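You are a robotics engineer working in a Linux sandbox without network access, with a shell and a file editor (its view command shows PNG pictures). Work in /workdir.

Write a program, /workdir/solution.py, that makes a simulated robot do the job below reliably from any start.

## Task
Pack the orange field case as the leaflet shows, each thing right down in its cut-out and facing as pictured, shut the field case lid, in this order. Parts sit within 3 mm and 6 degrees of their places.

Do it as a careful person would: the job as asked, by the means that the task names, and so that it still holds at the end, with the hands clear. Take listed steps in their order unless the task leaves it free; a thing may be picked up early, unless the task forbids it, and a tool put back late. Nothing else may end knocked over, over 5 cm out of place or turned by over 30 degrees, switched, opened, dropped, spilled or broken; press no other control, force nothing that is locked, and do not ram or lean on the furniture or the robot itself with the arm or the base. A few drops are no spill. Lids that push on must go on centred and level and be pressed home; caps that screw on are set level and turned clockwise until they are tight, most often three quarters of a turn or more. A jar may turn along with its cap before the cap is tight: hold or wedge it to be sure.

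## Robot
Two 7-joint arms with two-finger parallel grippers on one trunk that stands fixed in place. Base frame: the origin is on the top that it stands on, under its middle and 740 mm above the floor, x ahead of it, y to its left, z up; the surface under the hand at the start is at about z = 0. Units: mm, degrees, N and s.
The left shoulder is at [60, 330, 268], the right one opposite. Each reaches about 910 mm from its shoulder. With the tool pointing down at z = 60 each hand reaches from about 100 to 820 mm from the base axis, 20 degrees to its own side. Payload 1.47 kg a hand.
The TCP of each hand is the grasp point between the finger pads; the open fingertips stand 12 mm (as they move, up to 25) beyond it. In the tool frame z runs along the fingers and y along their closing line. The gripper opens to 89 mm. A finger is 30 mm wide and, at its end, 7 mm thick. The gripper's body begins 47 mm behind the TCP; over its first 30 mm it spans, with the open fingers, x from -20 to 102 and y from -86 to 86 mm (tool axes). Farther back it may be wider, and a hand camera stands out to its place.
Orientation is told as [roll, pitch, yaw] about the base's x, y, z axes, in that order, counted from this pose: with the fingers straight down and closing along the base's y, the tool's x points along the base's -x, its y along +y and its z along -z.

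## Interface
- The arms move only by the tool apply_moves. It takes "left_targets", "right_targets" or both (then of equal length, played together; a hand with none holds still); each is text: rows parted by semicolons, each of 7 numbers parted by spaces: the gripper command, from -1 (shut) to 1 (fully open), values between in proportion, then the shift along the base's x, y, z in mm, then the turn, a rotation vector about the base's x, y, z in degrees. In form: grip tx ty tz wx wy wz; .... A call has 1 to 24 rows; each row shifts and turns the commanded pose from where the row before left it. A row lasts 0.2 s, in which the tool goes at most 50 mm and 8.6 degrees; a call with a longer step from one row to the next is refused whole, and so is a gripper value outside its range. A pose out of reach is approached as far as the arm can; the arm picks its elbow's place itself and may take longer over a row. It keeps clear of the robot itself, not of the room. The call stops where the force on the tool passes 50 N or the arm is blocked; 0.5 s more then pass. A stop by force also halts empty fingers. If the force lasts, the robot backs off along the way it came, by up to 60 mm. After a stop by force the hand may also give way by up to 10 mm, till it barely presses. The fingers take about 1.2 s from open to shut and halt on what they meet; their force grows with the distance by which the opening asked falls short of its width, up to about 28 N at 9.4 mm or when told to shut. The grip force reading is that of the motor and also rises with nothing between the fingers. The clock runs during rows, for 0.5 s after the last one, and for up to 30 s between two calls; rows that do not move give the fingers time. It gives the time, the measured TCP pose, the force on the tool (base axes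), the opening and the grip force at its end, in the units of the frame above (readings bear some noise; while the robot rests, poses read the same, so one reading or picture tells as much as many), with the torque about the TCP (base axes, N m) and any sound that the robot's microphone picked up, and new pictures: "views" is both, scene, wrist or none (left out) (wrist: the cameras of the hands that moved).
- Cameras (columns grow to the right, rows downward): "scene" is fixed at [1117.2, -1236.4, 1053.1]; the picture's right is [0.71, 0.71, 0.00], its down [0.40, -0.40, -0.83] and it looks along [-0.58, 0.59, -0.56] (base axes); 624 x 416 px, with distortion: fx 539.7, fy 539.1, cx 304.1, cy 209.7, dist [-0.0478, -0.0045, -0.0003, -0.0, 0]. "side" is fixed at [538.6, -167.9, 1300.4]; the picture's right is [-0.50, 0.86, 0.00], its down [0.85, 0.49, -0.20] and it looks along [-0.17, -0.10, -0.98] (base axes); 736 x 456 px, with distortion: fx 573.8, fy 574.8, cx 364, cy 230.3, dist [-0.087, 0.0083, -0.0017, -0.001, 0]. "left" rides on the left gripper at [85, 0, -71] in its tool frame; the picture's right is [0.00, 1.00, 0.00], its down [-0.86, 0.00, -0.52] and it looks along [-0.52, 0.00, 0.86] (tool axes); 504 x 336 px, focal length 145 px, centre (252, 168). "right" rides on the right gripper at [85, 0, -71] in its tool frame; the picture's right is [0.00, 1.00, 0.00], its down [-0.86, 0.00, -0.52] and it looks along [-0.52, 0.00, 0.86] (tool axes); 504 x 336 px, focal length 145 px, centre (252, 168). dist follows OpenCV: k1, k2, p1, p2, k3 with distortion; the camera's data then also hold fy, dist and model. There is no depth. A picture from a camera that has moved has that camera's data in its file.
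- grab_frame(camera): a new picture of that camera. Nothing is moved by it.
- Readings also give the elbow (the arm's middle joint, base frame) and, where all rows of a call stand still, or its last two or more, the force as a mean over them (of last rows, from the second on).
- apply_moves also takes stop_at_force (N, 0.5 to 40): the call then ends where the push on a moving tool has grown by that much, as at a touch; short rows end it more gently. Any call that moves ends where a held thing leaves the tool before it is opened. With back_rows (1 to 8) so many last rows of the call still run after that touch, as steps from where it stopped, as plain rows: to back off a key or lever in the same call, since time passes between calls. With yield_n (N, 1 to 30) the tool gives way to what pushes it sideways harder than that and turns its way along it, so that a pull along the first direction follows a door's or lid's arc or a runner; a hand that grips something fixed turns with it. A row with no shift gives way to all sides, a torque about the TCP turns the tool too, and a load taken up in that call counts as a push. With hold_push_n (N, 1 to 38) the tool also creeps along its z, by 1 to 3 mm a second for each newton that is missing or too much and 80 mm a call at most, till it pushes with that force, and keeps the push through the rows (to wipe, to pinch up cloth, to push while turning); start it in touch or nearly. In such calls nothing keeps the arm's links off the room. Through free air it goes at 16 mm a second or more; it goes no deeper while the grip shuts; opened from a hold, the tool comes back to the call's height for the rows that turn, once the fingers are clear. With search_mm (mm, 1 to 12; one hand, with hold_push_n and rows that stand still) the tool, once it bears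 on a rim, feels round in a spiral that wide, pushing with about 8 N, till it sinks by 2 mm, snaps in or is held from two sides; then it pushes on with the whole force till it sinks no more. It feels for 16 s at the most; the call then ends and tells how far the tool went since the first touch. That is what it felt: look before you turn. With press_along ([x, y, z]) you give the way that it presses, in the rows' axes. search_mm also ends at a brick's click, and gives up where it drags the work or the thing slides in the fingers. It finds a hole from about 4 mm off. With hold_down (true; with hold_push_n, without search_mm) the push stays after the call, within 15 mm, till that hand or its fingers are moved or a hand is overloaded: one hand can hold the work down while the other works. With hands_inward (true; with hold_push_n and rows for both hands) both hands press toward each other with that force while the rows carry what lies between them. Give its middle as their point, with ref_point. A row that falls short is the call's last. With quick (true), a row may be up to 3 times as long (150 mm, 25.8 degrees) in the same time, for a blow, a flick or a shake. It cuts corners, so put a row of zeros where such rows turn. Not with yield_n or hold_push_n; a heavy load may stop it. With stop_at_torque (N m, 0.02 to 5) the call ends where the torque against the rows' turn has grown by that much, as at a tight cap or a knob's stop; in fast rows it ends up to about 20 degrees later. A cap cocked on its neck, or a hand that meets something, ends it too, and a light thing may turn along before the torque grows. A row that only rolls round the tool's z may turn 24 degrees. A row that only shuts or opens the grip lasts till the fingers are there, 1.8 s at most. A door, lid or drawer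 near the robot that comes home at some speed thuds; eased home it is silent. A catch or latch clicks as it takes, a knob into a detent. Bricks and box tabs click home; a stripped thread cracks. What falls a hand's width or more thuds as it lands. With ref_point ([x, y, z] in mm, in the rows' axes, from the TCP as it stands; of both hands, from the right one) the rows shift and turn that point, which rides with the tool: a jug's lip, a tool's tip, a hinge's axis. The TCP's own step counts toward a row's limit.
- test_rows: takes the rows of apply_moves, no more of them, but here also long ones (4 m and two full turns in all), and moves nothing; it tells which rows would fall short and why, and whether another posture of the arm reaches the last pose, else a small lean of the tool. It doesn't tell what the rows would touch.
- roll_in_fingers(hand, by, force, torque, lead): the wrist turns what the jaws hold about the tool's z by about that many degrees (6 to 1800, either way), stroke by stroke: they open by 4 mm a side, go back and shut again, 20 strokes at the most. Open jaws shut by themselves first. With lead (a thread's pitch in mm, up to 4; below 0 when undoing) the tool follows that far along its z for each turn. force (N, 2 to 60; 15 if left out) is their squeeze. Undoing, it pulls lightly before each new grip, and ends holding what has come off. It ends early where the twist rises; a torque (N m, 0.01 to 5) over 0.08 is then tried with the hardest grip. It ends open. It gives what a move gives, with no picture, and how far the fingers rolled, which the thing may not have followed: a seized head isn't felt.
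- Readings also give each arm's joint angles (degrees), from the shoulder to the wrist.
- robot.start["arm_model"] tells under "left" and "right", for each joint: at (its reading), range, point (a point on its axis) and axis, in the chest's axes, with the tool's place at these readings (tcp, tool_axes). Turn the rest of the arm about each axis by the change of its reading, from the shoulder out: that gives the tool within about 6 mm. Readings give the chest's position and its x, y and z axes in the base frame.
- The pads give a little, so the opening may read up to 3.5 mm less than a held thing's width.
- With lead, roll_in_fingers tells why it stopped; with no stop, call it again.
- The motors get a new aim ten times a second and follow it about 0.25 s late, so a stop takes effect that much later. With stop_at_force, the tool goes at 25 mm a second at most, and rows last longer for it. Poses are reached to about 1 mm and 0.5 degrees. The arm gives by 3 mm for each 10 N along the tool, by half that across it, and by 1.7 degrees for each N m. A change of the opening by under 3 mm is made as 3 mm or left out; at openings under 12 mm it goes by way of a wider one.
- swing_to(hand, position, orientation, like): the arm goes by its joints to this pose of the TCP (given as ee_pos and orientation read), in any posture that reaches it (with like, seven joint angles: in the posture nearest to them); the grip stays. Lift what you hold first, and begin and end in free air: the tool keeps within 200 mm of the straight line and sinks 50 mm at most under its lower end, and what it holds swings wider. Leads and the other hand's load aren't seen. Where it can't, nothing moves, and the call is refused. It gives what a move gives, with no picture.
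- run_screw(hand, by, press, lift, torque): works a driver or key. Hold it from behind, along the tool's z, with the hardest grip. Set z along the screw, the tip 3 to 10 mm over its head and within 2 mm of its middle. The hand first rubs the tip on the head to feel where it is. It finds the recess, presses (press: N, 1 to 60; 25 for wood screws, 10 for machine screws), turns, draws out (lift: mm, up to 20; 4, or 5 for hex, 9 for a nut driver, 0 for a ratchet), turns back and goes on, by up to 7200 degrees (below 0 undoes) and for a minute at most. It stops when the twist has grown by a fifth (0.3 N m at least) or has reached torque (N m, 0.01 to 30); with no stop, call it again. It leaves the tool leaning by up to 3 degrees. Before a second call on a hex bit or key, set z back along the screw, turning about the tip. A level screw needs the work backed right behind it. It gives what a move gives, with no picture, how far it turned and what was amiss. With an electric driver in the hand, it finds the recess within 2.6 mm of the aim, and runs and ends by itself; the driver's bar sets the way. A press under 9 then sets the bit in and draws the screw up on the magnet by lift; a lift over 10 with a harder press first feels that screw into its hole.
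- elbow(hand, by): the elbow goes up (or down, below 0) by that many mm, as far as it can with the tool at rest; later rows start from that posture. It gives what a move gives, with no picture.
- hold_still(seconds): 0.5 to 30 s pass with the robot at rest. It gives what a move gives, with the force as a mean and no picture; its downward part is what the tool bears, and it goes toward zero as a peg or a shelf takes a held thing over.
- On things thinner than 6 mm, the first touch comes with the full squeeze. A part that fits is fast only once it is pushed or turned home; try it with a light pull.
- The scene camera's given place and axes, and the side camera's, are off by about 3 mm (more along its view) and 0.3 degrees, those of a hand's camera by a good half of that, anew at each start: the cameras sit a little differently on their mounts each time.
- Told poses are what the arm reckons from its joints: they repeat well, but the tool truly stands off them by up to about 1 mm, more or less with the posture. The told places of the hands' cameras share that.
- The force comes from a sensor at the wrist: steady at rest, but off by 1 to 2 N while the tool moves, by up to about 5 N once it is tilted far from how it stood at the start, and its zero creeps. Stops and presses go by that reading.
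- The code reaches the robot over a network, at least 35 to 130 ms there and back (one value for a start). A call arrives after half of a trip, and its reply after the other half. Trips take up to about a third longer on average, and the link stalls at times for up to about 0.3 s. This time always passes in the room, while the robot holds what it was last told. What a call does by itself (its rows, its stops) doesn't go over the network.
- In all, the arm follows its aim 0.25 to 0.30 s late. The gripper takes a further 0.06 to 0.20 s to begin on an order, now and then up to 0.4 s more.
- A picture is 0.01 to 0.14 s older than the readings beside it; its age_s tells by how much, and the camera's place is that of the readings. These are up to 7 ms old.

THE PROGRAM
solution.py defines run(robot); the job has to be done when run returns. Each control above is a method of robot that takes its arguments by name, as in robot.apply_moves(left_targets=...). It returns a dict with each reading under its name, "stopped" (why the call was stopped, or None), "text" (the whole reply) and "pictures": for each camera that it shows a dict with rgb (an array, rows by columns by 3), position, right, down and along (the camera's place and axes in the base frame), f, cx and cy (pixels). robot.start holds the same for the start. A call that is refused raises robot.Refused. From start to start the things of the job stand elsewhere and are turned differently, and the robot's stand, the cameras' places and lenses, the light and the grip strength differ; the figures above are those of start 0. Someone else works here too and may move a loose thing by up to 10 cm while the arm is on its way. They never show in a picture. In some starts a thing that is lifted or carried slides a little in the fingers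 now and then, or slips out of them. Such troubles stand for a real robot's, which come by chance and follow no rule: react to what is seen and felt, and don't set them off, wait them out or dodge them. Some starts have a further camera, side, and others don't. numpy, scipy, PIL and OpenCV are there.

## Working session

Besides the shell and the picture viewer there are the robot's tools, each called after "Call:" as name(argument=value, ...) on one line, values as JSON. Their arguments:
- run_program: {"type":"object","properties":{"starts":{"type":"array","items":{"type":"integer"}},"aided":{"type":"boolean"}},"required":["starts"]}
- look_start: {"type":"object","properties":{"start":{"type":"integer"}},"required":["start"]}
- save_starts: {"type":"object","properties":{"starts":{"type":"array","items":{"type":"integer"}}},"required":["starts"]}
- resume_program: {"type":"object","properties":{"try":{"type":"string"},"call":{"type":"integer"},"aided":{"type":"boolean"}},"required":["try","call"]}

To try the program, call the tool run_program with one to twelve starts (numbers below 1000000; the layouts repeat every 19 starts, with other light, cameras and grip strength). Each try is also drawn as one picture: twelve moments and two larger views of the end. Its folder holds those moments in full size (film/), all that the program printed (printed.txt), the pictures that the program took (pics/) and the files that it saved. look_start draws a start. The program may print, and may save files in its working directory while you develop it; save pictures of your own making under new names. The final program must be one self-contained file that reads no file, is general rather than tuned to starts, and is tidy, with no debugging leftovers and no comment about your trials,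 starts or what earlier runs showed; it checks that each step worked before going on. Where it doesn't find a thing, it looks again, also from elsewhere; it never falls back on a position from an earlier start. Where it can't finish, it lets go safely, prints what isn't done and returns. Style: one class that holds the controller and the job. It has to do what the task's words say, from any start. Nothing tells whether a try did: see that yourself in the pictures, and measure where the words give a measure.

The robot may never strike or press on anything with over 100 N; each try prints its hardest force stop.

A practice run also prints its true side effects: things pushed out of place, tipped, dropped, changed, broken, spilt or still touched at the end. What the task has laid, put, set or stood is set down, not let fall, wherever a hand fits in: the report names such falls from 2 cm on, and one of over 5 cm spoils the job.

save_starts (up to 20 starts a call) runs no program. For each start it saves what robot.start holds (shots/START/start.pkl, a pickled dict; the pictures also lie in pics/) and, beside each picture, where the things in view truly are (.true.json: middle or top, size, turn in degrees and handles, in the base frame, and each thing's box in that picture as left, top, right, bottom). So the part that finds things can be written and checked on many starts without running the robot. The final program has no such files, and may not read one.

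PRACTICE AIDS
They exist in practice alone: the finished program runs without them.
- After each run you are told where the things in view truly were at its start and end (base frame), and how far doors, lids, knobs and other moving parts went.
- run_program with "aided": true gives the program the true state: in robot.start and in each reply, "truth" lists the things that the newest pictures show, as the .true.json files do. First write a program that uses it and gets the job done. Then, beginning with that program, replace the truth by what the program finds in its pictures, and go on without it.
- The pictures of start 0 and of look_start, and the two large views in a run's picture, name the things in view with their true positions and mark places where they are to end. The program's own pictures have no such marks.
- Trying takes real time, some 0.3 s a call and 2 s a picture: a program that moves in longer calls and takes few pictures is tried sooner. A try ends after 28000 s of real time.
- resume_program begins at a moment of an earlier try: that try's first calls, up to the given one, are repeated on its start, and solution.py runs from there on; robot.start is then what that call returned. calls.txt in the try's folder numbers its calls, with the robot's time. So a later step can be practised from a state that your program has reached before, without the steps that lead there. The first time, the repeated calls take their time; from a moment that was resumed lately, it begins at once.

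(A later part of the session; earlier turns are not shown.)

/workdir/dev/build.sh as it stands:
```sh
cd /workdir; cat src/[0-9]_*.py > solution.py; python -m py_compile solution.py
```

Call:
run_program(starts=[37,38,39,41,42,43,45,50], aided=true)

```text
start 37: the program ran to its end; ended at 1756 s after 1226 calls; force stops 0; side effects: none; picture: runs/020_start37/film.png
truly, at the start (base frame, mm): folded travel drone middle [325.0, -525.0, 28.0], turned 90.0 degrees; spare flight pack middle [425.0, -605.0, 27.0], turned 90.0 degrees; spare flight pack middle [425.0, -553.0, 27.0], turned 90.0 degrees; spare flight pack middle [425.0, -501.0, 27.0], turned 90.0 degrees; spare flight pack middle [425.0, -449.0, 27.0], turned 90.0 degrees; green propeller box middle [315.0, 15.0, 28.0], turned 90.0 degrees; purple propeller box middle [373.0, 99.0, 28.0], turned -74.0 degrees; white action camera middle [399.0, -57.0, 30.0], turned 68.0 degrees; yellow cell checker middle [435.0, 60.0, 27.0], turned 90.0 degrees; red filter pot middle [540.0, 171.0, 14.0], turned -176.0 degrees; teal filter pot middle [438.0, 136.0, 28.0], turned 116.0 degrees; pink filter pot middle [525.0, 26.0, 28.0], turned -84.0 degrees; silver charging hub middle [526.0, -449.0, 27.0], turned 35.0 degrees; field case lid middle [268.0, -250.0, 156.0], turned to 102.0 degrees (shut 0.0, open 102.0); orange field case middle [432.0, -250.0, 31.0], turned 90.0 degrees; green kit board middle [420.0, -250.0, 5.0], turned 90.0 degrees
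truly, at the end (base frame, mm): folded travel drone middle [358.0, -326.0, 50.0], turned 90.0 degrees; spare flight pack middle [435.0, -262.0, 49.0], turned 91.0 degrees; spare flight pack middle [436.0, -301.0, 49.0], turned 90.0 degrees; spare flight pack middle [435.0, -338.0, 49.0], turned 90.0 degrees; spare flight pack middle [435.0, -376.0, 49.0], turned 90.0 degrees; green propeller box middle [341.0, -174.0, 50.0], turned 90.0 degrees; purple propeller box middle [380.0, -175.0, 50.0], turned -90.0 degrees; white action camera middle [428.0, -204.0, 52.0], turned 90.0 degrees; yellow cell checker middle [429.0, -140.0, 49.0], turned 90.0 degrees; red filter pot middle [486.0, -216.0, 50.0], turned 134.0 degrees; teal filter pot middle [487.0, -174.0, 50.0], turned -51.0 degrees; pink filter pot middle [487.0, -130.0, 50.0], turned 110.0 degrees; silver charging hub middle [502.0, -319.0, 49.0], turned -90.0 degrees; field case lid middle [422.0, -250.0, 75.0], turned to -0.0 degrees (shut 0.0, open 102.0); orange field case middle [432.0, -250.0, 31.0], turned 90.0 degrees; green kit board middle [420.0, -250.0, 5.0], turned 90.0 degrees
truly, parts that move: field case lid turns from 0 (shut) to 102 (open) degrees: 102 at the start, -0 to 102 on the way, -0 at the end
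Trying again, as the fingers lost their hold
Trying again, as the fingers lost their hold
Trying again, as the fingers lost their hold
Trying again, as the fingers met something on their way to the pack
Trying again, as the fingers lost their hold
Trying again, as the hub is no longer where it was
Trying again, as the fingers lost their hold
Trying again, as the fingers lost their hold
Trying again, as the fingers lost their hold
Trying again, as the fingers lost their hold
Trying again, as the fingers lost their hold
Trying again, as the fingers lost their hold
Trying again, as the fingers lost their hold
The case is packed and its lid is latched.

start 38: the program ran to its end; ended at 1731 s after 1239 calls; force stops 0; side effects: case pot2 on the floor; picture: runs/020_start38/film.png
truly, at the start (base frame, mm): folded travel drone middle [225.0, -525.0, 28.0], turned 90.0 degrees; spare flight pack middle [304.0, -606.0, 27.0], turned -77.0 degrees; spare flight pack middle [325.0, -553.0, 27.0], turned 90.0 degrees; spare flight pack middle [325.0, -501.0, 27.0], turned 90.0 degrees; spare flight pack middle [325.0, -449.0, 27.0], turned 90.0 degrees; green propeller box middle [215.0, 15.0, 28.0], turned 90.0 degrees; purple propeller box middle [270.0, 15.0, 28.0], turned 90.0 degrees; white action camera middle [481.0, 74.0, 25.0], turned 9.0 degrees; yellow cell checker middle [344.0, 70.0, 27.0], turned 29.0 degrees; red filter pot middle [327.0, -46.0, 28.0], turned 5.0 degrees; teal filter pot middle [265.0, 139.0, 28.0], turned 138.0 degrees; pink filter pot middle [480.0, -90.0, 19.0], turned 75.0 degrees; silver charging hub middle [443.0, -462.0, 27.0], turned 149.0 degrees; field case lid middle [168.0, -250.0, 156.0], turned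 to 102.0 degrees (shut 0.0, open 102.0); orange field case middle [332.0, -250.0, 31.0], turned 90.0 degrees; green kit board middle [320.0, -250.0, 5.0], turned 90.0 degrees
truly, at the end (base frame, mm): folded travel drone middle [257.0, -326.0, 50.0], turned 90.0 degrees; spare flight pack middle [335.0, -262.0, 49.0], turned 90.0 degrees; spare flight pack middle [336.0, -299.0, 49.0], turned 90.0 degrees; spare flight pack middle [335.0, -338.0, 49.0], turned 90.0 degrees; spare flight pack middle [336.0, -376.0, 49.0], turned 90.0 degrees; green propeller box middle [241.0, -173.0, 50.0], turned -90.0 degrees; purple propeller box middle [281.0, -174.0, 50.0], turned 90.0 degrees; white action camera middle [327.0, -204.0, 52.0], turned 90.0 degrees; yellow cell checker middle [328.0, -140.0, 49.0], turned 90.0 degrees; red filter pot middle [387.0, -216.0, 50.0], turned -46.0 degrees; teal filter pot middle [386.0, -173.0, 50.0], turned 9.0 degrees; pink filter pot middle [802.0, 261.0, -721.0], turned -12.0 degrees; silver charging hub middle [401.0, -320.0, 49.0], turned 90.0 degrees; field case lid middle [168.0, -250.0, 156.0], turned to 102.0 degrees (shut 0.0, open 102.0); orange field case middle [332.0, -250.0, 31.0], turned 90.0 degrees; green kit board middle [320.0, -250.0, 5.0], turned 90.0 degrees
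truly, parts that move: field case lid turns from 0 (shut) to 102 (open) degrees: 102 at the start, 92 to 102 on the way, 102 at the end
Trying again, as the fingers lost their hold
Trying again, as the fingers lost their hold
Trying again, as the fingers lost their hold
Trying again, as the fingers lost their hold
Trying again, as the fingers lost their hold
Trying again, as the fingers lost their hold
Trying again, as the fingers lost their hold
Trying again, as the fingers lost their hold
Trying again, as the fingers lost their hold
Trying again, as the fingers lost their hold
Trying again, as the pink pot is not to be found
GIVEN UP pink pot
Stopped, as test over. The lid is not latched. Not packed: nothing.

start 39: the program ran to its end; ended at 2093 s after 1463 calls; force stops 0; side effects: none; picture: runs/020_start39/film.png
truly, at the start (base frame, mm): folded travel drone middle [318.0, -653.0, 27.0], turned 106.0 degrees; spare flight pack middle [425.0, -605.0, 27.0], turned 90.0 degrees; spare flight pack middle [425.0, -553.0, 27.0], turned 90.0 degrees; spare flight pack middle [425.0, -501.0, 27.0], turned 90.0 degrees; spare flight pack middle [488.0, -462.0, 27.0], turned -4.0 degrees; green propeller box middle [371.0, -46.0, 28.0], turned -8.0 degrees; purple propeller box middle [428.0, 5.0, 28.0], turned -10.0 degrees; white action camera middle [559.0, 174.0, 14.0], turned -27.0 degrees; yellow cell checker middle [449.0, 107.0, 27.0], turned -31.0 degrees; red filter pot middle [579.0, -70.0, 14.0], turned 90.0 degrees; teal filter pot middle [377.0, 113.0, 28.0], turned -103.0 degrees; pink filter pot middle [497.0, -57.0, 28.0], turned -9.0 degrees; silver charging hub middle [584.0, -630.0, 11.0], turned -84.0 degrees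; field case lid middle [268.0, -250.0, 156.0], turned to 102.0 degrees (shut 0.0, open 102.0); orange field case middle [432.0, -250.0, 31.0], turned 90.0 degrees; green kit board middle [420.0, -250.0, 5.0], turned 90.0 degrees
truly, at the end (base frame, mm): folded travel drone middle [358.0, -326.0, 50.0], turned 90.0 degrees; spare flight pack middle [436.0, -338.0, 49.0], turned 90.0 degrees; spare flight pack middle [436.0, -300.0, 49.0], turned 90.0 degrees; spare flight pack middle [436.0, -262.0, 49.0], turned 90.0 degrees; spare flight pack middle [435.0, -376.0, 49.0], turned 90.0 degrees; green propeller box middle [340.0, -175.0, 50.0], turned 90.0 degrees; purple propeller box middle [380.0, -174.0, 50.0], turned 91.0 degrees; white action camera middle [428.0, -204.0, 52.0], turned 90.0 degrees; yellow cell checker middle [429.0, -139.0, 49.0], turned 90.0 degrees; red filter pot middle [486.0, -216.0, 50.0], turned -123.0 degrees; teal filter pot middle [486.0, -174.0, 50.0], turned 95.0 degrees; pink filter pot middle [486.0, -130.0, 50.0], turned 40.0 degrees; silver charging hub middle [502.0, -319.0, 49.0], turned 90.0 degrees; field case lid middle [422.0, -250.0, 75.0], turned to -0.0 degrees (shut 0.0, open 102.0); orange field case middle [432.0, -250.0, 31.0], turned 90.0 degrees; green kit board middle [420.0, -250.0, 5.0], turned 90.0 degrees
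truly, parts that move: field case lid turns from 0 (shut) to 102 (open) degrees: 102 at the start, -0 to 102 on the way, -0 at the end
Trying again, as the fingers lost their hold
Trying again, as the fingers lost their hold
Trying again, as the fingers lost their hold
Trying again, as the fingers lost their hold
Trying again, as the pack is no longer where it was
Trying again, as the pack is no longer where it was
Trying again, as the fingers lost their hold
Trying again, as the fingers did not close on the green box as they should
Trying again, as the fingers lost their hold
Trying again, as the fingers lost their hold
Trying again, as the fingers lost their hold
Trying again, as the fingers lost their hold
Trying again, as the fingers lost their hold
Trying again, as the fingers lost their hold
The case is packed and its lid is latched.

start 41: the program ran to its end; ended at 1575 s after 1046 calls; force stops 0; side effects: case camera on the floor; picture: runs/020_start41/film.png
truly, at the start (base frame, mm): folded travel drone middle [325.0, -525.0, 28.0], turned 90.0 degrees; spare flight pack middle [425.0, -605.0, 27.0], turned 90.0 degrees; spare flight pack middle [425.0, -553.0, 27.0], turned 90.0 degrees; spare flight pack middle [425.0, -501.0, 27.0], turned 90.0 degrees; spare flight pack middle [425.0, -449.0, 27.0], turned 90.0 degrees; green propeller box middle [315.0, 15.0, 28.0], turned 90.0 degrees; purple propeller box middle [385.0, 47.0, 28.0], turned -101.0 degrees; white action camera middle [577.0, 37.0, 26.0], turned -154.0 degrees; yellow cell checker middle [456.0, 91.0, 27.0], turned 16.0 degrees; red filter pot middle [377.0, 139.0, 28.0], turned 120.0 degrees; teal filter pot middle [430.0, -52.0, 28.0], turned 104.0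 degrees; pink filter pot middle [506.0, 170.0, 14.0], turned -3.0 degrees; silver charging hub middle [555.0, -584.0, 27.0], turned -176.0 degrees; field case lid middle [268.0, -250.0, 156.0], turned to 102.0 degrees (shut 0.0, open 102.0); orange field case middle [432.0, -250.0, 31.0], turned 90.0 degrees; green kit board middle [420.0, -250.0, 5.0], turned 90.0 degrees
truly, at the end (base frame, mm): folded travel drone middle [356.0, -326.0, 50.0], turned 90.0 degrees; spare flight pack middle [435.0, -262.0, 49.0], turned 90.0 degrees; spare flight pack middle [436.0, -301.0, 49.0], turned 90.0 degrees; spare flight pack middle [435.0, -337.0, 49.0], turned 90.0 degrees; spare flight pack middle [435.0, -376.0, 49.0], turned 91.0 degrees; green propeller box middle [340.0, -174.0, 50.0], turned 90.0 degrees; purple propeller box middle [381.0, -174.0, 50.0], turned 90.0 degrees; white action camera middle [664.0, 11.0, -719.0], turned -178.0 degrees; yellow cell checker middle [428.0, -140.0, 49.0], turned 90.0 degrees; red filter pot middle [486.0, -216.0, 50.0], turned 54.0 degrees; teal filter pot middle [486.0, -173.0, 50.0], turned 114.0 degrees; pink filter pot middle [485.0, -129.0, 50.0], turned 71.0 degrees; silver charging hub middle [501.0, -321.0, 49.0], turned 90.0 degrees; field case lid middle [268.0, -250.0, 156.0], turned to 102.0 degrees (shut 0.0, open 102.0); orange field case middle [432.0, -250.0, 31.0], turned 90.0 degrees; green kit board middle [420.0, -250.0, 5.0], turned 90.0 degrees
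truly, parts that move: field case lid turns from 0 (shut) to 102 (open) degrees: 102 at the start, 102 to 102 on the way, 102 at the end
Trying again, as the fingers lost their hold
Trying again, as the fingers lost their hold
Trying again, as the fingers lost their hold
Trying again, as the pack is no longer where it was
Trying again, as the pack is no longer where it was
Trying again, as the fingers lost their hold
Trying again, as the fingers lost their hold
Trying again, as the fingers lost their hold
Trying again, as the fingers lost their hold
Trying again, as the camera can not be grasped
Trying again, as the way was blocked
GIVEN UP camera
Trying again, as the fingers lost their hold
Trying again, as the fingers lost their hold
Stopped, as test over. The lid is not latched. Not packed: nothing.

start 42: the program ran to its end; ended at 1980 s after 1322 calls; force stops 0; side effects: none; picture: runs/020_start42/film.png
truly, at the start (base frame, mm): folded travel drone middle [275.0, -525.0, 28.0], turned 90.0 degrees; spare flight pack middle [375.0, -605.0, 27.0], turned 90.0 degrees; spare flight pack middle [375.0, -553.0, 27.0], turned 90.0 degrees; spare flight pack middle [388.0, -500.0, 27.0], turned 107.0 degrees; spare flight pack middle [478.0, -466.0, 27.0], turned 151.0 degrees; green propeller box middle [265.0, 15.0, 28.0], turned 90.0 degrees; purple propeller box middle [334.0, 21.0, 28.0], turned 77.0 degrees; white action camera middle [520.0, -19.0, 27.0], turned 158.0 degrees; yellow cell checker middle [392.0, 107.0, 27.0], turned -72.0 degrees; red filter pot middle [530.0, 52.0, 19.0], turned -132.0 degrees; teal filter pot middle [331.0, 112.0, 28.0], turned 117.0 degrees; pink filter pot middle [461.0, 35.0, 28.0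], turned -79.0 degrees; silver charging hub middle [508.0, -572.0, 27.0], turned -17.0 degrees; field case lid middle [218.0, -250.0, 156.0], turned to 102.0 degrees (shut 0.0, open 102.0); orange field case middle [382.0, -250.0, 31.0], turned 90.0 degrees; green kit board middle [370.0, -250.0, 5.0], turned 90.0 degrees
truly, at the end (base frame, mm): folded travel drone middle [307.0, -325.0, 50.0], turned 90.0 degrees; spare flight pack middle [386.0, -338.0, 49.0], turned 90.0 degrees; spare flight pack middle [386.0, -300.0, 49.0], turned 90.0 degrees; spare flight pack middle [386.0, -262.0, 49.0], turned 90.0 degrees; spare flight pack middle [386.0, -376.0, 49.0], turned 90.0 degrees; green propeller box middle [290.0, -174.0, 50.0], turned 90.0 degrees; purple propeller box middle [331.0, -174.0, 50.0], turned 90.0 degrees; white action camera middle [378.0, -204.0, 52.0], turned 90.0 degrees; yellow cell checker middle [379.0, -140.0, 49.0], turned 90.0 degrees; red filter pot middle [436.0, -216.0, 50.0], turned 162.0 degrees; teal filter pot middle [436.0, -174.0, 50.0], turned 116.0 degrees; pink filter pot middle [436.0, -131.0, 50.0], turned 7.0 degrees; silver charging hub middle [451.0, -320.0, 49.0], turned 90.0 degrees; field case lid middle [372.0, -250.0, 75.0], turned to -0.0 degrees (shut 0.0, open 102.0); orange field case middle [383.0, -250.0, 31.0], turned 90.0 degrees; green kit board middle [370.0, -250.0, 5.0], turned 90.0 degrees
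truly, parts that move: field case lid turns from 0 (shut) to 102 (open) degrees: 102 at the start, -0 to 102 on the way, -0 at the end
Trying again, as the fingers lost their hold
Trying again, as the fingers lost their hold
Trying again, as the fingers lost their hold
Trying again, as the fingers lost their hold
Trying again, as the pack is no longer where it was
Trying again, as the fingers lost their hold
Trying again, as the fingers lost their hold
Trying again, as the fingers lost their hold
Trying again, as the fingers lost their hold
Trying again, as the fingers lost their hold
Trying again, as the fingers lost their hold
The case is packed and its lid is latched.

start 43: the program ran to its end; ended at 2141 s after 1465 calls; force stops 0; side effects: case hub on the floor; picture: runs/020_start43/film.png
truly, at the start (base frame, mm): folded travel drone middle [225.0, -525.0, 28.0], turned 90.0 degrees; spare flight pack middle [325.0, -605.0, 27.0], turned 90.0 degrees; spare flight pack middle [325.0, -553.0, 27.0], turned 90.0 degrees; spare flight pack middle [325.0, -501.0, 27.0], turned 90.0 degrees; spare flight pack middle [325.0, -449.0, 27.0], turned 90.0 degrees; green propeller box middle [457.0, 177.0, 11.0], turned 178.0 degrees; purple propeller box middle [273.0, 65.0, 28.0], turned -113.0 degrees; white action camera middle [276.0, -43.0, 30.0], turned -81.0 degrees; yellow cell checker middle [335.0, 60.0, 27.0], turned 90.0 degrees; red filter pot middle [485.0, 20.0, 14.0], turned 89.0 degrees; teal filter pot middle [343.0, 130.0, 28.0], turned 73.0 degrees; pink filter pot middle [388.0, 1.0, 28.0], turned 118.0 degrees; silver charging hub middle [448.0, -496.0, 27.0], turned -104.0 degrees; field case lid middle [168.0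, -250.0, 156.0], turned to 102.0 degrees (shut 0.0, open 102.0); orange field case middle [332.0, -250.0, 31.0], turned 90.0 degrees; green kit board middle [320.0, -250.0, 5.0], turned 90.0 degrees
truly, at the end (base frame, mm): folded travel drone middle [268.0, -330.0, 50.0], turned 92.0 degrees; spare flight pack middle [343.0, -263.0, 49.0], turned 93.0 degrees; spare flight pack middle [345.0, -301.0, 49.0], turned 93.0 degrees; spare flight pack middle [347.0, -339.0, 49.0], turned 93.0 degrees; spare flight pack middle [348.0, -377.0, 49.0], turned 93.0 degrees; green propeller box middle [244.0, -180.0, 50.0], turned 93.0 degrees; purple propeller box middle [284.0, -177.0, 50.0], turned -87.0 degrees; white action camera middle [334.0, -205.0, 52.0], turned 93.0 degrees; yellow cell checker middle [330.0, -142.0, 49.0], turned 93.0 degrees; red filter pot middle [392.0, -215.0, 50.0], turned 42.0 degrees; teal filter pot middle [389.0, -173.0, 50.0], turned 127.0 degrees; pink filter pot middle [387.0, -129.0, 50.0], turned -154.0 degrees; silver charging hub middle [15.0, -30.0, -707.0], turned 168.0 degrees; field case lid middle [175.0, -259.0, 156.0], turned to 102.0 degrees (shut 0.0, open 102.0); orange field case middle [339.0, -251.0, 31.0], turned 93.0 degrees; green kit board middle [320.0, -250.0, 5.0], turned 90.0 degrees
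truly, parts that move: field case lid turns from 0 (shut) to 102 (open) degrees: 102 at the start, 94.1 to 102 on the way, 102 at the end
Trying again, as the fingers lost their hold
Trying again, as the fingers did not close on the drone as they should
Trying again, as the drone does not go into its cut-out
Trying again, as the drone does not go into its cut-out
Trying again, as the drone is no longer where it was
Trying again, as the drone is no longer where it was
Trying again, as the fingers lost their hold
Trying again, as the fingers lost their hold
Trying again, as the hub is not to be found
GIVEN UP hub
Trying again, as the fingers lost their hold
Trying again, as the green box is no longer where it was
Trying again, as the fingers lost their hold
Trying again, as the fingers lost their hold
Trying again, as the fingers lost their hold
Trying again, as the fingers lost their hold
Stopped, as test over. The lid is not latched. Not packed: nothing.

start 45: the program ran to its end; ended at 3610 s after 2178 calls; force stops 0; side effects: case pot2 on the floor; case hub on the floor; picture: runs/020_start45/film.png
truly, at the start (base frame, mm): folded travel drone middle [325.0, -525.0, 28.0], turned 90.0 degrees; spare flight pack middle [425.0, -605.0, 27.0], turned 90.0 degrees; spare flight pack middle [425.0, -553.0, 27.0], turned 90.0 degrees; spare flight pack middle [425.0, -501.0, 27.0], turned 90.0 degrees; spare flight pack middle [447.0, -447.0, 27.0], turned 53.0 degrees; green propeller box middle [365.0, -74.0, 28.0], turned 180.0 degrees; purple propeller box middle [372.0, 86.0, 28.0], turned 166.0 degrees; white action camera middle [581.0, 19.0, 25.0], turned 158.0 degrees; yellow cell checker middle [429.0, 13.0, 27.0], turned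 -53.0 degrees; red filter pot middle [489.0, 18.0, 28.0], turned -79.0 degrees; teal filter pot middle [515.0, 120.0, 28.0], turned 123.0 degrees; pink filter pot middle [459.0, -61.0, 28.0], turned 112.0 degrees; silver charging hub middle [578.0, -484.0, 24.0], turned 131.0 degrees; field case lid middle [268.0, -250.0, 156.0], turned to 102.0 degrees (shut 0.0, open 102.0); orange field case middle [432.0, -250.0, 31.0], turned 90.0 degrees; green kit board middle [420.0, -250.0, 5.0], turned 90.0 degrees
truly, at the end (base frame, mm): folded travel drone middle [384.0, -390.0, 50.0], turned 102.0 degrees; spare flight pack middle [454.0, -349.0, 48.0], turned 102.0 degrees; spare flight pack middle [463.0, -386.0, 48.0], turned 102.0 degrees; spare flight pack middle [447.0, -311.0, 48.0], turned 102.0 degrees; spare flight pack middle [354.0, -487.0, 26.0], turned 93.0 degrees; green propeller box middle [336.0, -245.0, 49.0], turned -78.0 degrees; purple propeller box middle [375.0, -236.0, 49.0], turned -78.0 degrees; white action camera middle [428.0, -256.0, 51.0], turned 102.0 degrees; yellow cell checker middle [414.0, -194.0, 49.0], turned 102.0 degrees; red filter pot middle [486.0, -255.0, 50.0], turned 65.0 degrees; teal filter pot middle [478.0, -213.0, 50.0], turned 176.0 degrees; pink filter pot middle [1169.0, 78.0, -721.0], turned -129.0 degrees; silver charging hub middle [842.0, -804.0, -729.0], turned 48.0 degrees; field case lid middle [280.0, -334.0, 156.0], turned to 102.0 degrees (shut 0.0, open 102.0); green kit board middle [420.0, -250.0, 4.0], turned 90.0 degrees; orange field case middle [441.0, -300.0, 31.0], turned 102.0 degrees
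truly, parts that move: field case lid turns from 0 (shut) to 102 (open) degrees: 102 at the start, 102 to 102 on the way, 102 at the end
Trying again, as the fingers lost their hold
Trying again, as the drone is no longer where it was
Trying again, as the drone is no longer where it was
Trying again, as the drone is no longer where it was
Trying again, as the drone does not go into its cut-out
Trying again, as the pack is no longer where it was
Trying again, as the pack is no longer where it was
Trying again, as the pack is no longer where it was
Trying again, as the pack is no longer where it was
Trying again, as the pack is no longer where it was
Trying again, as the pack is no longer where it was
Trying again, as the fingers did not close on the pack as they should
Trying again, as the pack is no longer where it was
Trying again, as the pack is no longer where it was
Trying again, as the pack is no longer where it was
Trying again, as the pack is no longer where it was
Trying again, as the fingers did not close on the pack as they should
Trying again, as the pack is no longer where it was
GIVEN UP pack
Trying again, as the pack is no longer where it was
Trying again, as the pack is no longer where it was
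Trying again, as the pack is no longer where it was
Trying again, as the pack is no longer where it was
Trying again, as the pack is no longer where it was
Trying again, as the pack is no longer where it was
Trying again, as the pack is no longer where it was
Trying again, as the fingers did not close on the pack as they should
Trying again, as the fingers lost their hold
Trying again, as the fingers lost their hold
Trying again, as the fingers lost their hold
Trying again, as the hub is no longer where it was
Trying again, as the hub is not to be found
GIVEN UP hub
Trying again, as the fingers lost their hold
Trying again, as the fingers lost their hold
Trying again, as the fingers lost their hold
Trying again, as the pink pot is not to be found
GIVEN UP pink pot
Stopped, as test over. The lid is not latched. Not packed: nothing.

start 50: the program ran to its end; ended at 2023 s after 1398 calls; force stops 0; side effects: case pot0 on the floor; picture: runs/020_start50/film.png
truly, at the start (base frame, mm): folded travel drone middle [225.0, -525.0, 28.0], turned 90.0 degrees; spare flight pack middle [309.0, -609.0, 27.0], turned 131.0 degrees; spare flight pack middle [325.0, -553.0, 27.0], turned 90.0 degrees; spare flight pack middle [303.0, -503.0, 27.0], turned 80.0 degrees; spare flight pack middle [421.0, -459.0, 27.0], turned -134.0 degrees; green propeller box middle [215.0, 15.0, 28.0], turned 90.0 degrees; purple propeller box middle [270.0, 15.0, 28.0], turned 90.0 degrees; white action camera middle [347.0, -64.0, 30.0], turned -89.0 degrees; yellow cell checker middle [351.0, 71.0, 27.0], turned -113.0 degrees; red filter pot middle [445.0, 13.0, 28.0], turned 119.0 degrees; teal filter pot middle [431.0, 114.0, 28.0], turned -101.0 degrees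; pink filter pot middle [292.0, 136.0, 28.0], turned -4.0 degrees; silver charging hub middle [441.0, -611.0, 27.0], turned 88.0 degrees; field case lid middle [168.0, -250.0, 156.0], turned to 102.0 degrees (shut 0.0, open 102.0); orange field case middle [332.0, -250.0, 31.0], turned 90.0 degrees; green kit board middle [320.0, -250.0, 5.0], turned 90.0 degrees
truly, at the end (base frame, mm): folded travel drone middle [283.0, -330.0, 50.0], turned 93.0 degrees; spare flight pack middle [361.0, -338.0, 49.0], turned 94.0 degrees; spare flight pack middle [357.0, -263.0, 49.0], turned 94.0 degrees; spare flight pack middle [362.0, -376.0, 49.0], turned 94.0 degrees; spare flight pack middle [359.0, -300.0, 49.0], turned 93.0 degrees; green propeller box middle [257.0, -179.0, 50.0], turned 93.0 degrees; purple propeller box middle [297.0, -177.0, 50.0], turned -87.0 degrees; white action camera middle [346.0, -205.0, 52.0], turned 92.0 degrees; yellow cell checker middle [343.0, -141.0, 49.0], turned 94.0 degrees; red filter pot middle [934.0, 216.0, -721.0], turned 167.0 degrees; teal filter pot middle [402.0, -171.0, 50.0], turned -84.0 degrees; pink filter pot middle [400.0, -128.0, 50.0], turned -7.0 degrees; silver charging hub middle [424.0, -317.0, 49.0], turned 93.0 degrees; field case lid middle [189.0, -260.0, 156.0], turned to 102.0 degrees (shut 0.0, open 102.0); orange field case middle [353.0, -251.0, 31.0], turned 93.0 degrees; green kit board middle [320.0, -250.0, 5.0], turned 90.0 degrees
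truly, parts that move: field case lid turns from 0 (shut) to 102 (open) degrees: 102 at the start, 100.4 to 102 on the way, 102 at the end
Trying again, as the fingers lost their hold
Trying again, as the drone does not go into its cut-out
Trying again, as the drone is no longer where it was
Trying again, as the fingers did not close on the drone as they should
Trying again, as the fingers did not close on the drone as they should
Trying again, as the drone is no longer where it was
Trying again, as the drone does not go into its cut-out
While letting go, the fingers lost their hold
Trying again, as the fingers lost their hold
Trying again, as the pack is no longer where it was
Trying again, as the fingers lost their hold
Trying again, as the fingers lost their hold
Trying again, as the fingers lost their hold
Trying again, as the fingers lost their hold
Trying again, as the red pot is not to be found
GIVEN UP red pot
Trying again, as the fingers lost their hold
Trying again, as the fingers lost their hold
Stopped, as test over. The lid is not latched. Not packed: nothing.
```

```bash
cd /workdir/dev; sh build.sh; echo REAL; grep -h "SETBACK the fingers lost" ../runs/01[6789]_*/log.txt | cut -c1-100; cat > g1.py <<'E'
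import glob,re
for f in sorted(glob.glob('/workdir/runs/020_*/log.txt')):
    L=open(f).read().splitlines(); print(f[14:-8])
    for i,l in enumerate(L):
        if 'DROP' in l:
            nxt=next((x for x in L[i:] if 'inspected' in x or 'GIVEN' in x),'')
            print(' ',l[10:],'->',int(nxt[:4] or 0)-int(l[:4]),'s',re.sub(r'.*inspected [a-z ]+','',nxt).replace('.0,',',').replace('.0]',']'))
E
python g1.py
```

```text
REAL
 745 SETBACK the fingers lost their hold v 102
 789 SETBACK the fingers lost their hold v 106
 113 SETBACK the fingers lost their hold v 18 [29.4, -265.63, 169.1] 16.4 [-0.1, -0.3, 0.1]
 311 SETBACK the fingers lost their hold v 42 [11.5, -167.73, 169.3] 0.0 [0.1, 0.2, 0.2]
 404 SETBACK the fingers lost their hold v 55 [-15.2, -355.93, 93.5] 0.0 [0.3, -0.2, 0.4]
 602 SETBACK the fingers lost their hold v 78 [46.14, 220.49, 130.1] 0.0 [-0.5, -0.2, 0.1]
 115 SETBACK the fingers lost their hold v 18 [-95.56, -276.21, 98.6] 38.1 [0.1, -0.1, 0.3]
 479 SETBACK the fingers lost their hold v 60 [-34.68, 296.95, 88.9] 0.0 [0.4, 0.2, 0.3]
 164 SETBACK the fingers lost their hold v 24 [-16.23, -201.47, 95.8] 0.0 [0.1, -0.6, 0.0]
 477 SETBACK the fingers lost their hold v 61 [23.35, -161.29, 169.4] 0.0 [0.5, 0.4, -0.1]
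 120 SETBACK the fingers lost their hold v 18 [22.71, -276.49, 167.1] 26.9 [0.0, -0.2, 0.4]
 313 SETBACK the fingers lost their hold v 42 [5.34, -355.15, 80.7] 0.0 [0.5, 0.1, -0.2]
 353 SETBACK the fingers lost their hold v 47 [5.14, -354.65, 102.0] 0.0 [0.5, -0.2, -0.3]
 234 SETBACK the fingers lost their hold v 28 [14.56, -128.18, 127.1] 0.0 [0.2, 0.2, 0.0]
020_start37
  drone [30.0, -77.0, 119.0] [0.0, 0.0, 90.0] -> 13 s [30, -76, 70] [-0, -0, 1] TRUE-EST [-0.9, 0.4, -0] y90.0 T0 v 22
  pack [1.0, -169.0, 118.0] [-25.0, -13.0, -177.0] -> 7 s [-18, -181, 27] [-0, 0, 1] TRUE-EST [-1, -0.1, 0.5] y96.0 T0 v 33
  hub [95.0, -59.0, 160.0] [-28.0, -22.0, 96.0] -> 19 s [82, -52, 62] [0, 1, 0] TRUE-EST [0.1, -0.4, 1] y-94.0 T93 v 73
  green box [30.0, 95.0, 155.0] [-0.0, -0.0, -90.0] -> 14 s [30, 86, 70] [-0, -0.09, 1] TRUE-EST [-2.9, -0.5, 0.4] y84.0 T0 v 94
  purple box [-39.0, 77.0, 114.0] [0.0, 0.0, -90.0] -> 19 s [-40, 78, 60] [-0, 0.03, 1] TRUE-EST [-1.1, -2.8, -10] y-90.0 T0 v 105
  camera [35.0, 184.0, 120.0] [16.0, -14.0, -115.0] -> 34 s [-3, 200, 23] [0, 1, 0] TRUE-EST [-1.9, 0.3, -0] y49.0 T90 v 125
  checker [14.0, 274.0, 91.0] [-0.0, 0.0, -90.0] -> 16 s [11, 276, 27] [0, 0, 1] TRUE-EST [-0.6, -0.1, -0] y80.0 T0 v 139
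  red pot [28.0, 238.0, 85.0] [11.0, 44.0, 178.0] -> 15 s [26, 242, 28] [0, 0, 1] TRUE-EST [-0.7, -0.6, 0] y165.0 T0 v 151
  teal pot [42.0, 245.0, 99.0] [11.0, -7.0, -118.0] -> 13 s [12, 221, 23] [-1, 0, -0] TRUE-EST [-0.7, -0.2, -0] y127.0 T90 v 162
  pink pot [114.0, 252.0, 95.0] [20.0, 24.0, -144.0] -> 16 s [88, 275, 23] [-1, 0.04, 0] TRUE-EST [-0.1, -0.3, -0] y-139.0 T90 v 182
020_start38
  drone [24.0, -108.0, 125.0] [19.0, 30.0, 95.0] -> 9 s [12, -131, 70] [0, 0, 1] TRUE-EST [-0.1, -0.3, 2] y114.0 T1 v 21
  pack [2.0, -37.0, 162.0] [-28.0, -27.0, -174.0] -> 21 s [-2, -49, 70] [-0.16, 0.98, 0.11] TRUE-EST [-0.4, -0, -2.2] y0.0 T93 v 48
  hub [83.0, -118.0, 120.0] [-3.0, -32.0, -118.0] -> 16 s [166, -186, 16] [0.14, -0.99, -0] TRUE-EST [-0.1, -0.8, -0.4] y161.0 T87 v 74
  green box [33.0, 186.0, 156.0] [6.0, -5.0, -90.0] -> 19 s [64, 184, 45] [-0.52, 0.86, -0.02] TRUE-EST [-0.1, 0.2, -0.2] y91.0 T90 v 92
  purple box [-48.0, 280.0, 119.0] [5.0, 30.0, -89.0] -> 14 s [-41, 310, 28] [0, 0, 1] TRUE-EST [0.8, -0.6, 0.5] y90.0 T0 v 109
  checker [90.0, 121.0, 111.0] [0.0, 1.0, -93.0] -> 14 s [95, 112, 69] [-0, 0, 1] TRUE-EST [1.9, -0.6, 2] y59.0 T4 v 128
  red pot [72.0, 44.0, 116.0] [-20.0, 9.0, 178.0] -> 11 s [70, 48, 70] [-0, 0, 1] TRUE-EST [0.9, -1.1, -0] y-51.0 T0 v 139
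  teal pot [72.0, 224.0, 115.0] [0.0, -0.0, -113.0] -> 17 s [44, 235, 23] [-1, -0.05, -0] TRUE-EST [0.9, 0.4, -0] y-117.0 T90 v 153
  pink pot [139.0, 151.0, 117.0] [0.0, 0.0, -158.0] -> 177 s 1730 GIVEN UP pink pot v 222
020_start39
  drone [-7.0, -77.0, 102.0] [0.0, 0.0, 91.0] -> 11 s [-6, -72, 70] [-0, 0, 1] TRUE-EST [-1.1, -0.3, -0] y89.0 T0 v 21
  pack [14.0, -258.0, 158.0] [15.0, 15.0, -178.0] -> 24 s [33, -231, 19] [-0, -1, -0] TRUE-EST [-0.5, -0.7, 0.5] y-62.0 T90 v 45
  pack [16.0, -88.0, 155.0] [-0.0, -0.0, -180.0] -> 9 s [22, -87, 61] [-0, 1, -0] TRUE-EST [-0, -1.3, 0.5] y-138.0 T90 v 62
  green box [29.0, 187.0, 115.0] [0.0, -0.0, -174.0] -> 13 s [47, 218, 44] [-0.32, 0.26, -0.91] TRUE-EST [-5.1, -0.1, -0.4] y-3.0 T105 v 112
  purple box [30.0, 100.0, 116.0] [0.0, 0.0, -103.0] -> 14 s [31, 98, 70] [-0, 0, 1] TRUE-EST [-0.2, -0.3, 1.5] y78.0 T1 v 142
  red pot [98.0, 287.0, 80.0] [0.0, 0.0, 147.0] -> 12 s [97, 288, 23] [0.88, 0.47, -0] TRUE-EST [0.4, -0.2, -0] y58.0 T90 v 169
  teal pot [44.0, 139.0, 123.0] [-25.0, -30.0, -89.0] -> 18 s [50, 95, 65] [-0.15, 0.99, 0] TRUE-EST [-0.8, 0.3, -0] y65.0 T90 v 184
  pink pot [29.0, -241.0, 121.0] [0.0, -20.0, 139.0] -> 15 s [41, 184, 23] [0.1, 1, -0] TRUE-EST [0.4, -1.9, -0] y6.0 T90 v 196
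020_start41
  drone [-23.0, -275.0, 106.0] [0.0, 0.0, 90.0] -> 14 s [-13, -275, 62] [0, -0.01, 1] TRUE-EST [0.8, 0.6, 0.9] y87.0 T0 v 21
  pack [1.0, -114.0, 157.0] [12.0, -19.0, 178.0] -> 20 s [6, -108, 79] [-0.01, -0.99, -0.11] TRUE-EST [-1.5, -3.3, -4.9] y91.0 T67 v 60
  green box [30.0, 94.0, 154.0] [-0.0, -0.0, -90.0] -> 16 s [32, 95, 71] [-0.02, 0.09, 1] TRUE-EST [-1.1, 1, 0.1] y87.0 T1 v 96
  purple box [-38.0, 126.0, 118.0] [-1.0, 27.0, -92.0] -> 22 s [-27, 124, 70] [0, -0, 1] TRUE-EST [-0.1, 1.3, 1.5] y-40.0 T2 v 107
  camera [138.0, 222.0, 121.0] [21.0, -21.0, -97.0] -> 97 s [-232, -202, 108] [-0.39, 0.82, 0.42] TRUE-EST [476.4, 463.8, -827] y-178.0 T0 v 140
  red pot [42.0, 368.0, 120.0] [20.0, 13.0, -132.0] -> 20 s [58, 348, 23] [0.91, 0.42, -0] TRUE-EST [-0, 1.4, -0] y47.0 T90 v 158
  teal pot [30.0, 198.0, 116.0] [0.0, -0.0, -101.0] -> 14 s [37, 193, 28] [0, -0, 1] TRUE-EST [0.2, 1.4, -0] y108.0 T0 v 172
020_start42
  drone [12.0, -76.0, 119.0] [0.0, 0.0, 90.0] -> 13 s [12, -75, 70] [-0, -0, 1] TRUE-EST [-0.3, -0.4, -0] y94.0 T0 v 22
  pack [17.0, -161.0, 104.0] [0.0, 0.0, -174.0] -> 7 s [28, -193, 19] [-0, 1, -0] TRUE-EST [-0.8, -0.7, 0.5] y-103.0 T90 v 33
  pack [82.0, -204.0, 116.0] [0.0, -18.0, -131.0] -> 8 s [69, -220, 27] [-0, 0, 1] TRUE-EST [-0.5, -0.9, 0.5] y139.0 T0 v 41
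  pack [16.0, -116.0, 157.0] [-20.0, 5.0, 180.0] -> 16 s [12, -81, 63] [-0.04, 0.95, -0.3] TRUE-EST [-0.3, 0.6, -2.4] y147.0 T90 v 57
  green box [30.0, 264.0, 154.0] [0.0, 0.0, -89.0] -> 14 s [31, 264, 28] [-0, -0, 1] TRUE-EST [-0, 0.3, 0.5] y91.0 T0 v 98
  purple box [-33.0, 68.0, 114.0] [15.0, -15.0, -92.0] -> 22 s [-26, 61, 70] [0, -0, 1] TRUE-EST [-0.4, -0.4, 0.5] y96.0 T0 v 109
  camera [68.0, 130.0, 119.0] [-13.0, -7.0, -148.0] -> 36 s [47, 106, 65] [0, 1, 0] TRUE-EST [0.6, -0.9, -0] y-167.0 T90 v 133
  red pot [116.0, 177.0, 116.0] [-0.0, -0.0, -180.0] -> 13 s [116, 178, 28] [0, -0, 1] TRUE-EST [0.2, -0.3, -0] y-138.0 T0 v 153
  teal pot [62.0, 155.0, 106.0] [9.0, 6.0, -102.0] -> 17 s [67, 178, 23] [0.21, 0.98, 0] TRUE-EST [-0.4, -0.5, -0] y84.0 T90 v 165
  pink pot [79.0, 203.0, 100.0] [0.0, -0.0, -116.0] -> 17 s [99, 182, 23] [-0.99, -0.1, 0] TRUE-EST [-0.2, 0.3, -0] y-133.0 T90 v 185
020_start43
  drone [41.0, -118.0, 123.0] [-26.0, 5.0, 89.0] -> 10 s [46, -116, 78] [-0.01, 0.2, 0.98] TRUE-EST [-3.6, -1.1, -7.1] y85.0 T1 v 21
  pack [7.0, -234.0, 155.0] [0.0, 0.0, -180.0] -> 21 s [10, -241, 27] [-0, -0, 1] TRUE-EST [0, 0.5, 0.5] y92.0 T0 v 78
  hub [119.0, -180.0, 156.0] [-19.0, -10.0, 140.0] -> 423 s 1168 GIVEN UP hub v 213
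  green box [83.0, -327.0, 126.0] [-25.0, -26.0, 148.0] -> 12 s [149, -322, 36] [-0.15, -0.24, -0.96] TRUE-EST [16.6, 0.5, -20.4] y140.0 T96 v 221
  purple box [-40.0, 147.0, 115.0] [0.0, 0.0, -95.0] -> 9 s [-55, 156, 71] [0.1, -0.01, 0.99] TRUE-EST [-0.5, 1.3, -1.1] y-90.0 T6 v 242
  camera [37.0, 61.0, 119.0] [0.0, 0.0, 112.0] -> 15 s [45, 57, 72] [0, -0, 1] TRUE-EST [-0.2, 0.2, 0.5] y107.0 T0 v 253
  red pot [-67.0, 279.0, 118.0] [-0.0, -0.0, -93.0] -> 21 s [-69, 274, 23] [0.52, 0.85, -0] TRUE-EST [0.1, -1.1, -0] y176.0 T90 v 269
  pink pot [56.0, 151.0, 120.0] [-26.0, 15.0, -100.0] -> 25 s [79, 105, 65] [-1, 0.07, -0] TRUE-EST [0.8, -0.2, -0] y82.0 T90 v 291
020_start45
  drone [24.0, -161.0, 159.0] [13.0, 9.0, 91.0] -> 28 s [-21, -193, 62] [-0.33, 0.19, 0.92] TRUE-EST [0.4, -0.4, -3.5] y87.0 T31 v 23
  pack [-15.0, -224.0, 160.0] [33.0, -8.0, 150.0] -> 12 s [5, -279, 30] [-0.04, -0.38, -0.93] TRUE-EST [0.1, 1.9, -12.3] y129.0 T90 v 242
  purple box [66.0, -249.0, 155.0] [-0.0, 0.0, 138.0] -> 20 s [-74, 469, 18] [-0, -0, -1] TRUE-EST [0.3, 0.5, 0.5] y134.0 T180 v 264
  hub [129.0, -160.0, 115.0] [2.0, -3.0, 114.0] -> 128 s [-292, 551, 144] [-0.83, -0.55, -0.07] TRUE-EST [713.7, -1105.3, -873] y48.0 T90 v 311
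  camera [137.0, 163.0, 95.0] [-7.0, -3.0, -133.0] -> 14 s [138, 172, 30] [-0, -0, 1] TRUE-EST [0.3, 0.2, -0.5] y145.0 T0 v 438
  red pot [68.0, 111.0, 116.0] [0.0, -0.0, -153.0] -> 15 s [60, 145, 28] [-1, 0.06, -0.04] TRUE-EST [-0.2, 0.2, -4.7] y-168.0 T90 v 455
  pink pot [47.0, 108.0, 115.0] [0.0, 0.0, -94.0] -> 187 s 3610 GIVEN UP pink pot v 528
020_start50
  drone [23.0, -89.0, 124.0] [21.0, 30.0, 96.0] -> 9 s [15, -108, 74] [-0.02, 0.13, 0.99] TRUE-EST [-2.5, -1.2, -3] y87.0 T1 v 21
  pack [46.0, -165.0, 104.0] [0.0, 0.0, 180.0] -> 7 s [46, -164, 27] [0, 0, 1] TRUE-EST [-0.3, -0.4, 0.5] y87.0 T0 v 87
  hub [105.0, -67.0, 112.0] [0.0, 0.0, 93.0] -> 10 s [104, -67, 49] [0, 0, 1] TRUE-EST [0.5, -0.4, -0] y93.0 T0 v 133
  purple box [-42.0, 161.0, 116.0] [-13.0, -15.0, -87.0] -> 40 s [-121, 218, 20] [0, 1, -0] TRUE-EST [-1.1, 0.7, -0] y17.0 T90 v 148
  camera [26.0, 45.0, 118.0] [-0.0, 0.0, 93.0] -> 18 s [26, 45, 52] [0, 0, 1] TRUE-EST [-0.3, -0.1, 0.5] y92.0 T0 v 167
  red pot [109.0, 173.0, 119.0] [-17.0, 16.0, -147.0] -> 195 s 1783 GIVEN UP red pot v 235
  teal pot [92.0, 314.0, 97.0] [-33.0, -3.0, -122.0] -> 14 s [95, 311, 28] [-0, -0, 1] TRUE-EST [-0.5, -0.5, -0] y-113.0 T0 v 242
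  pink pot [-6.0, 332.0, 92.0] [0.0, 0.0, -102.0] -> 20 s [27, 323, 23] [-1, 0, 0] TRUE-EST [-1.1, 0.6, -0] y74.0 T90 v 254
```

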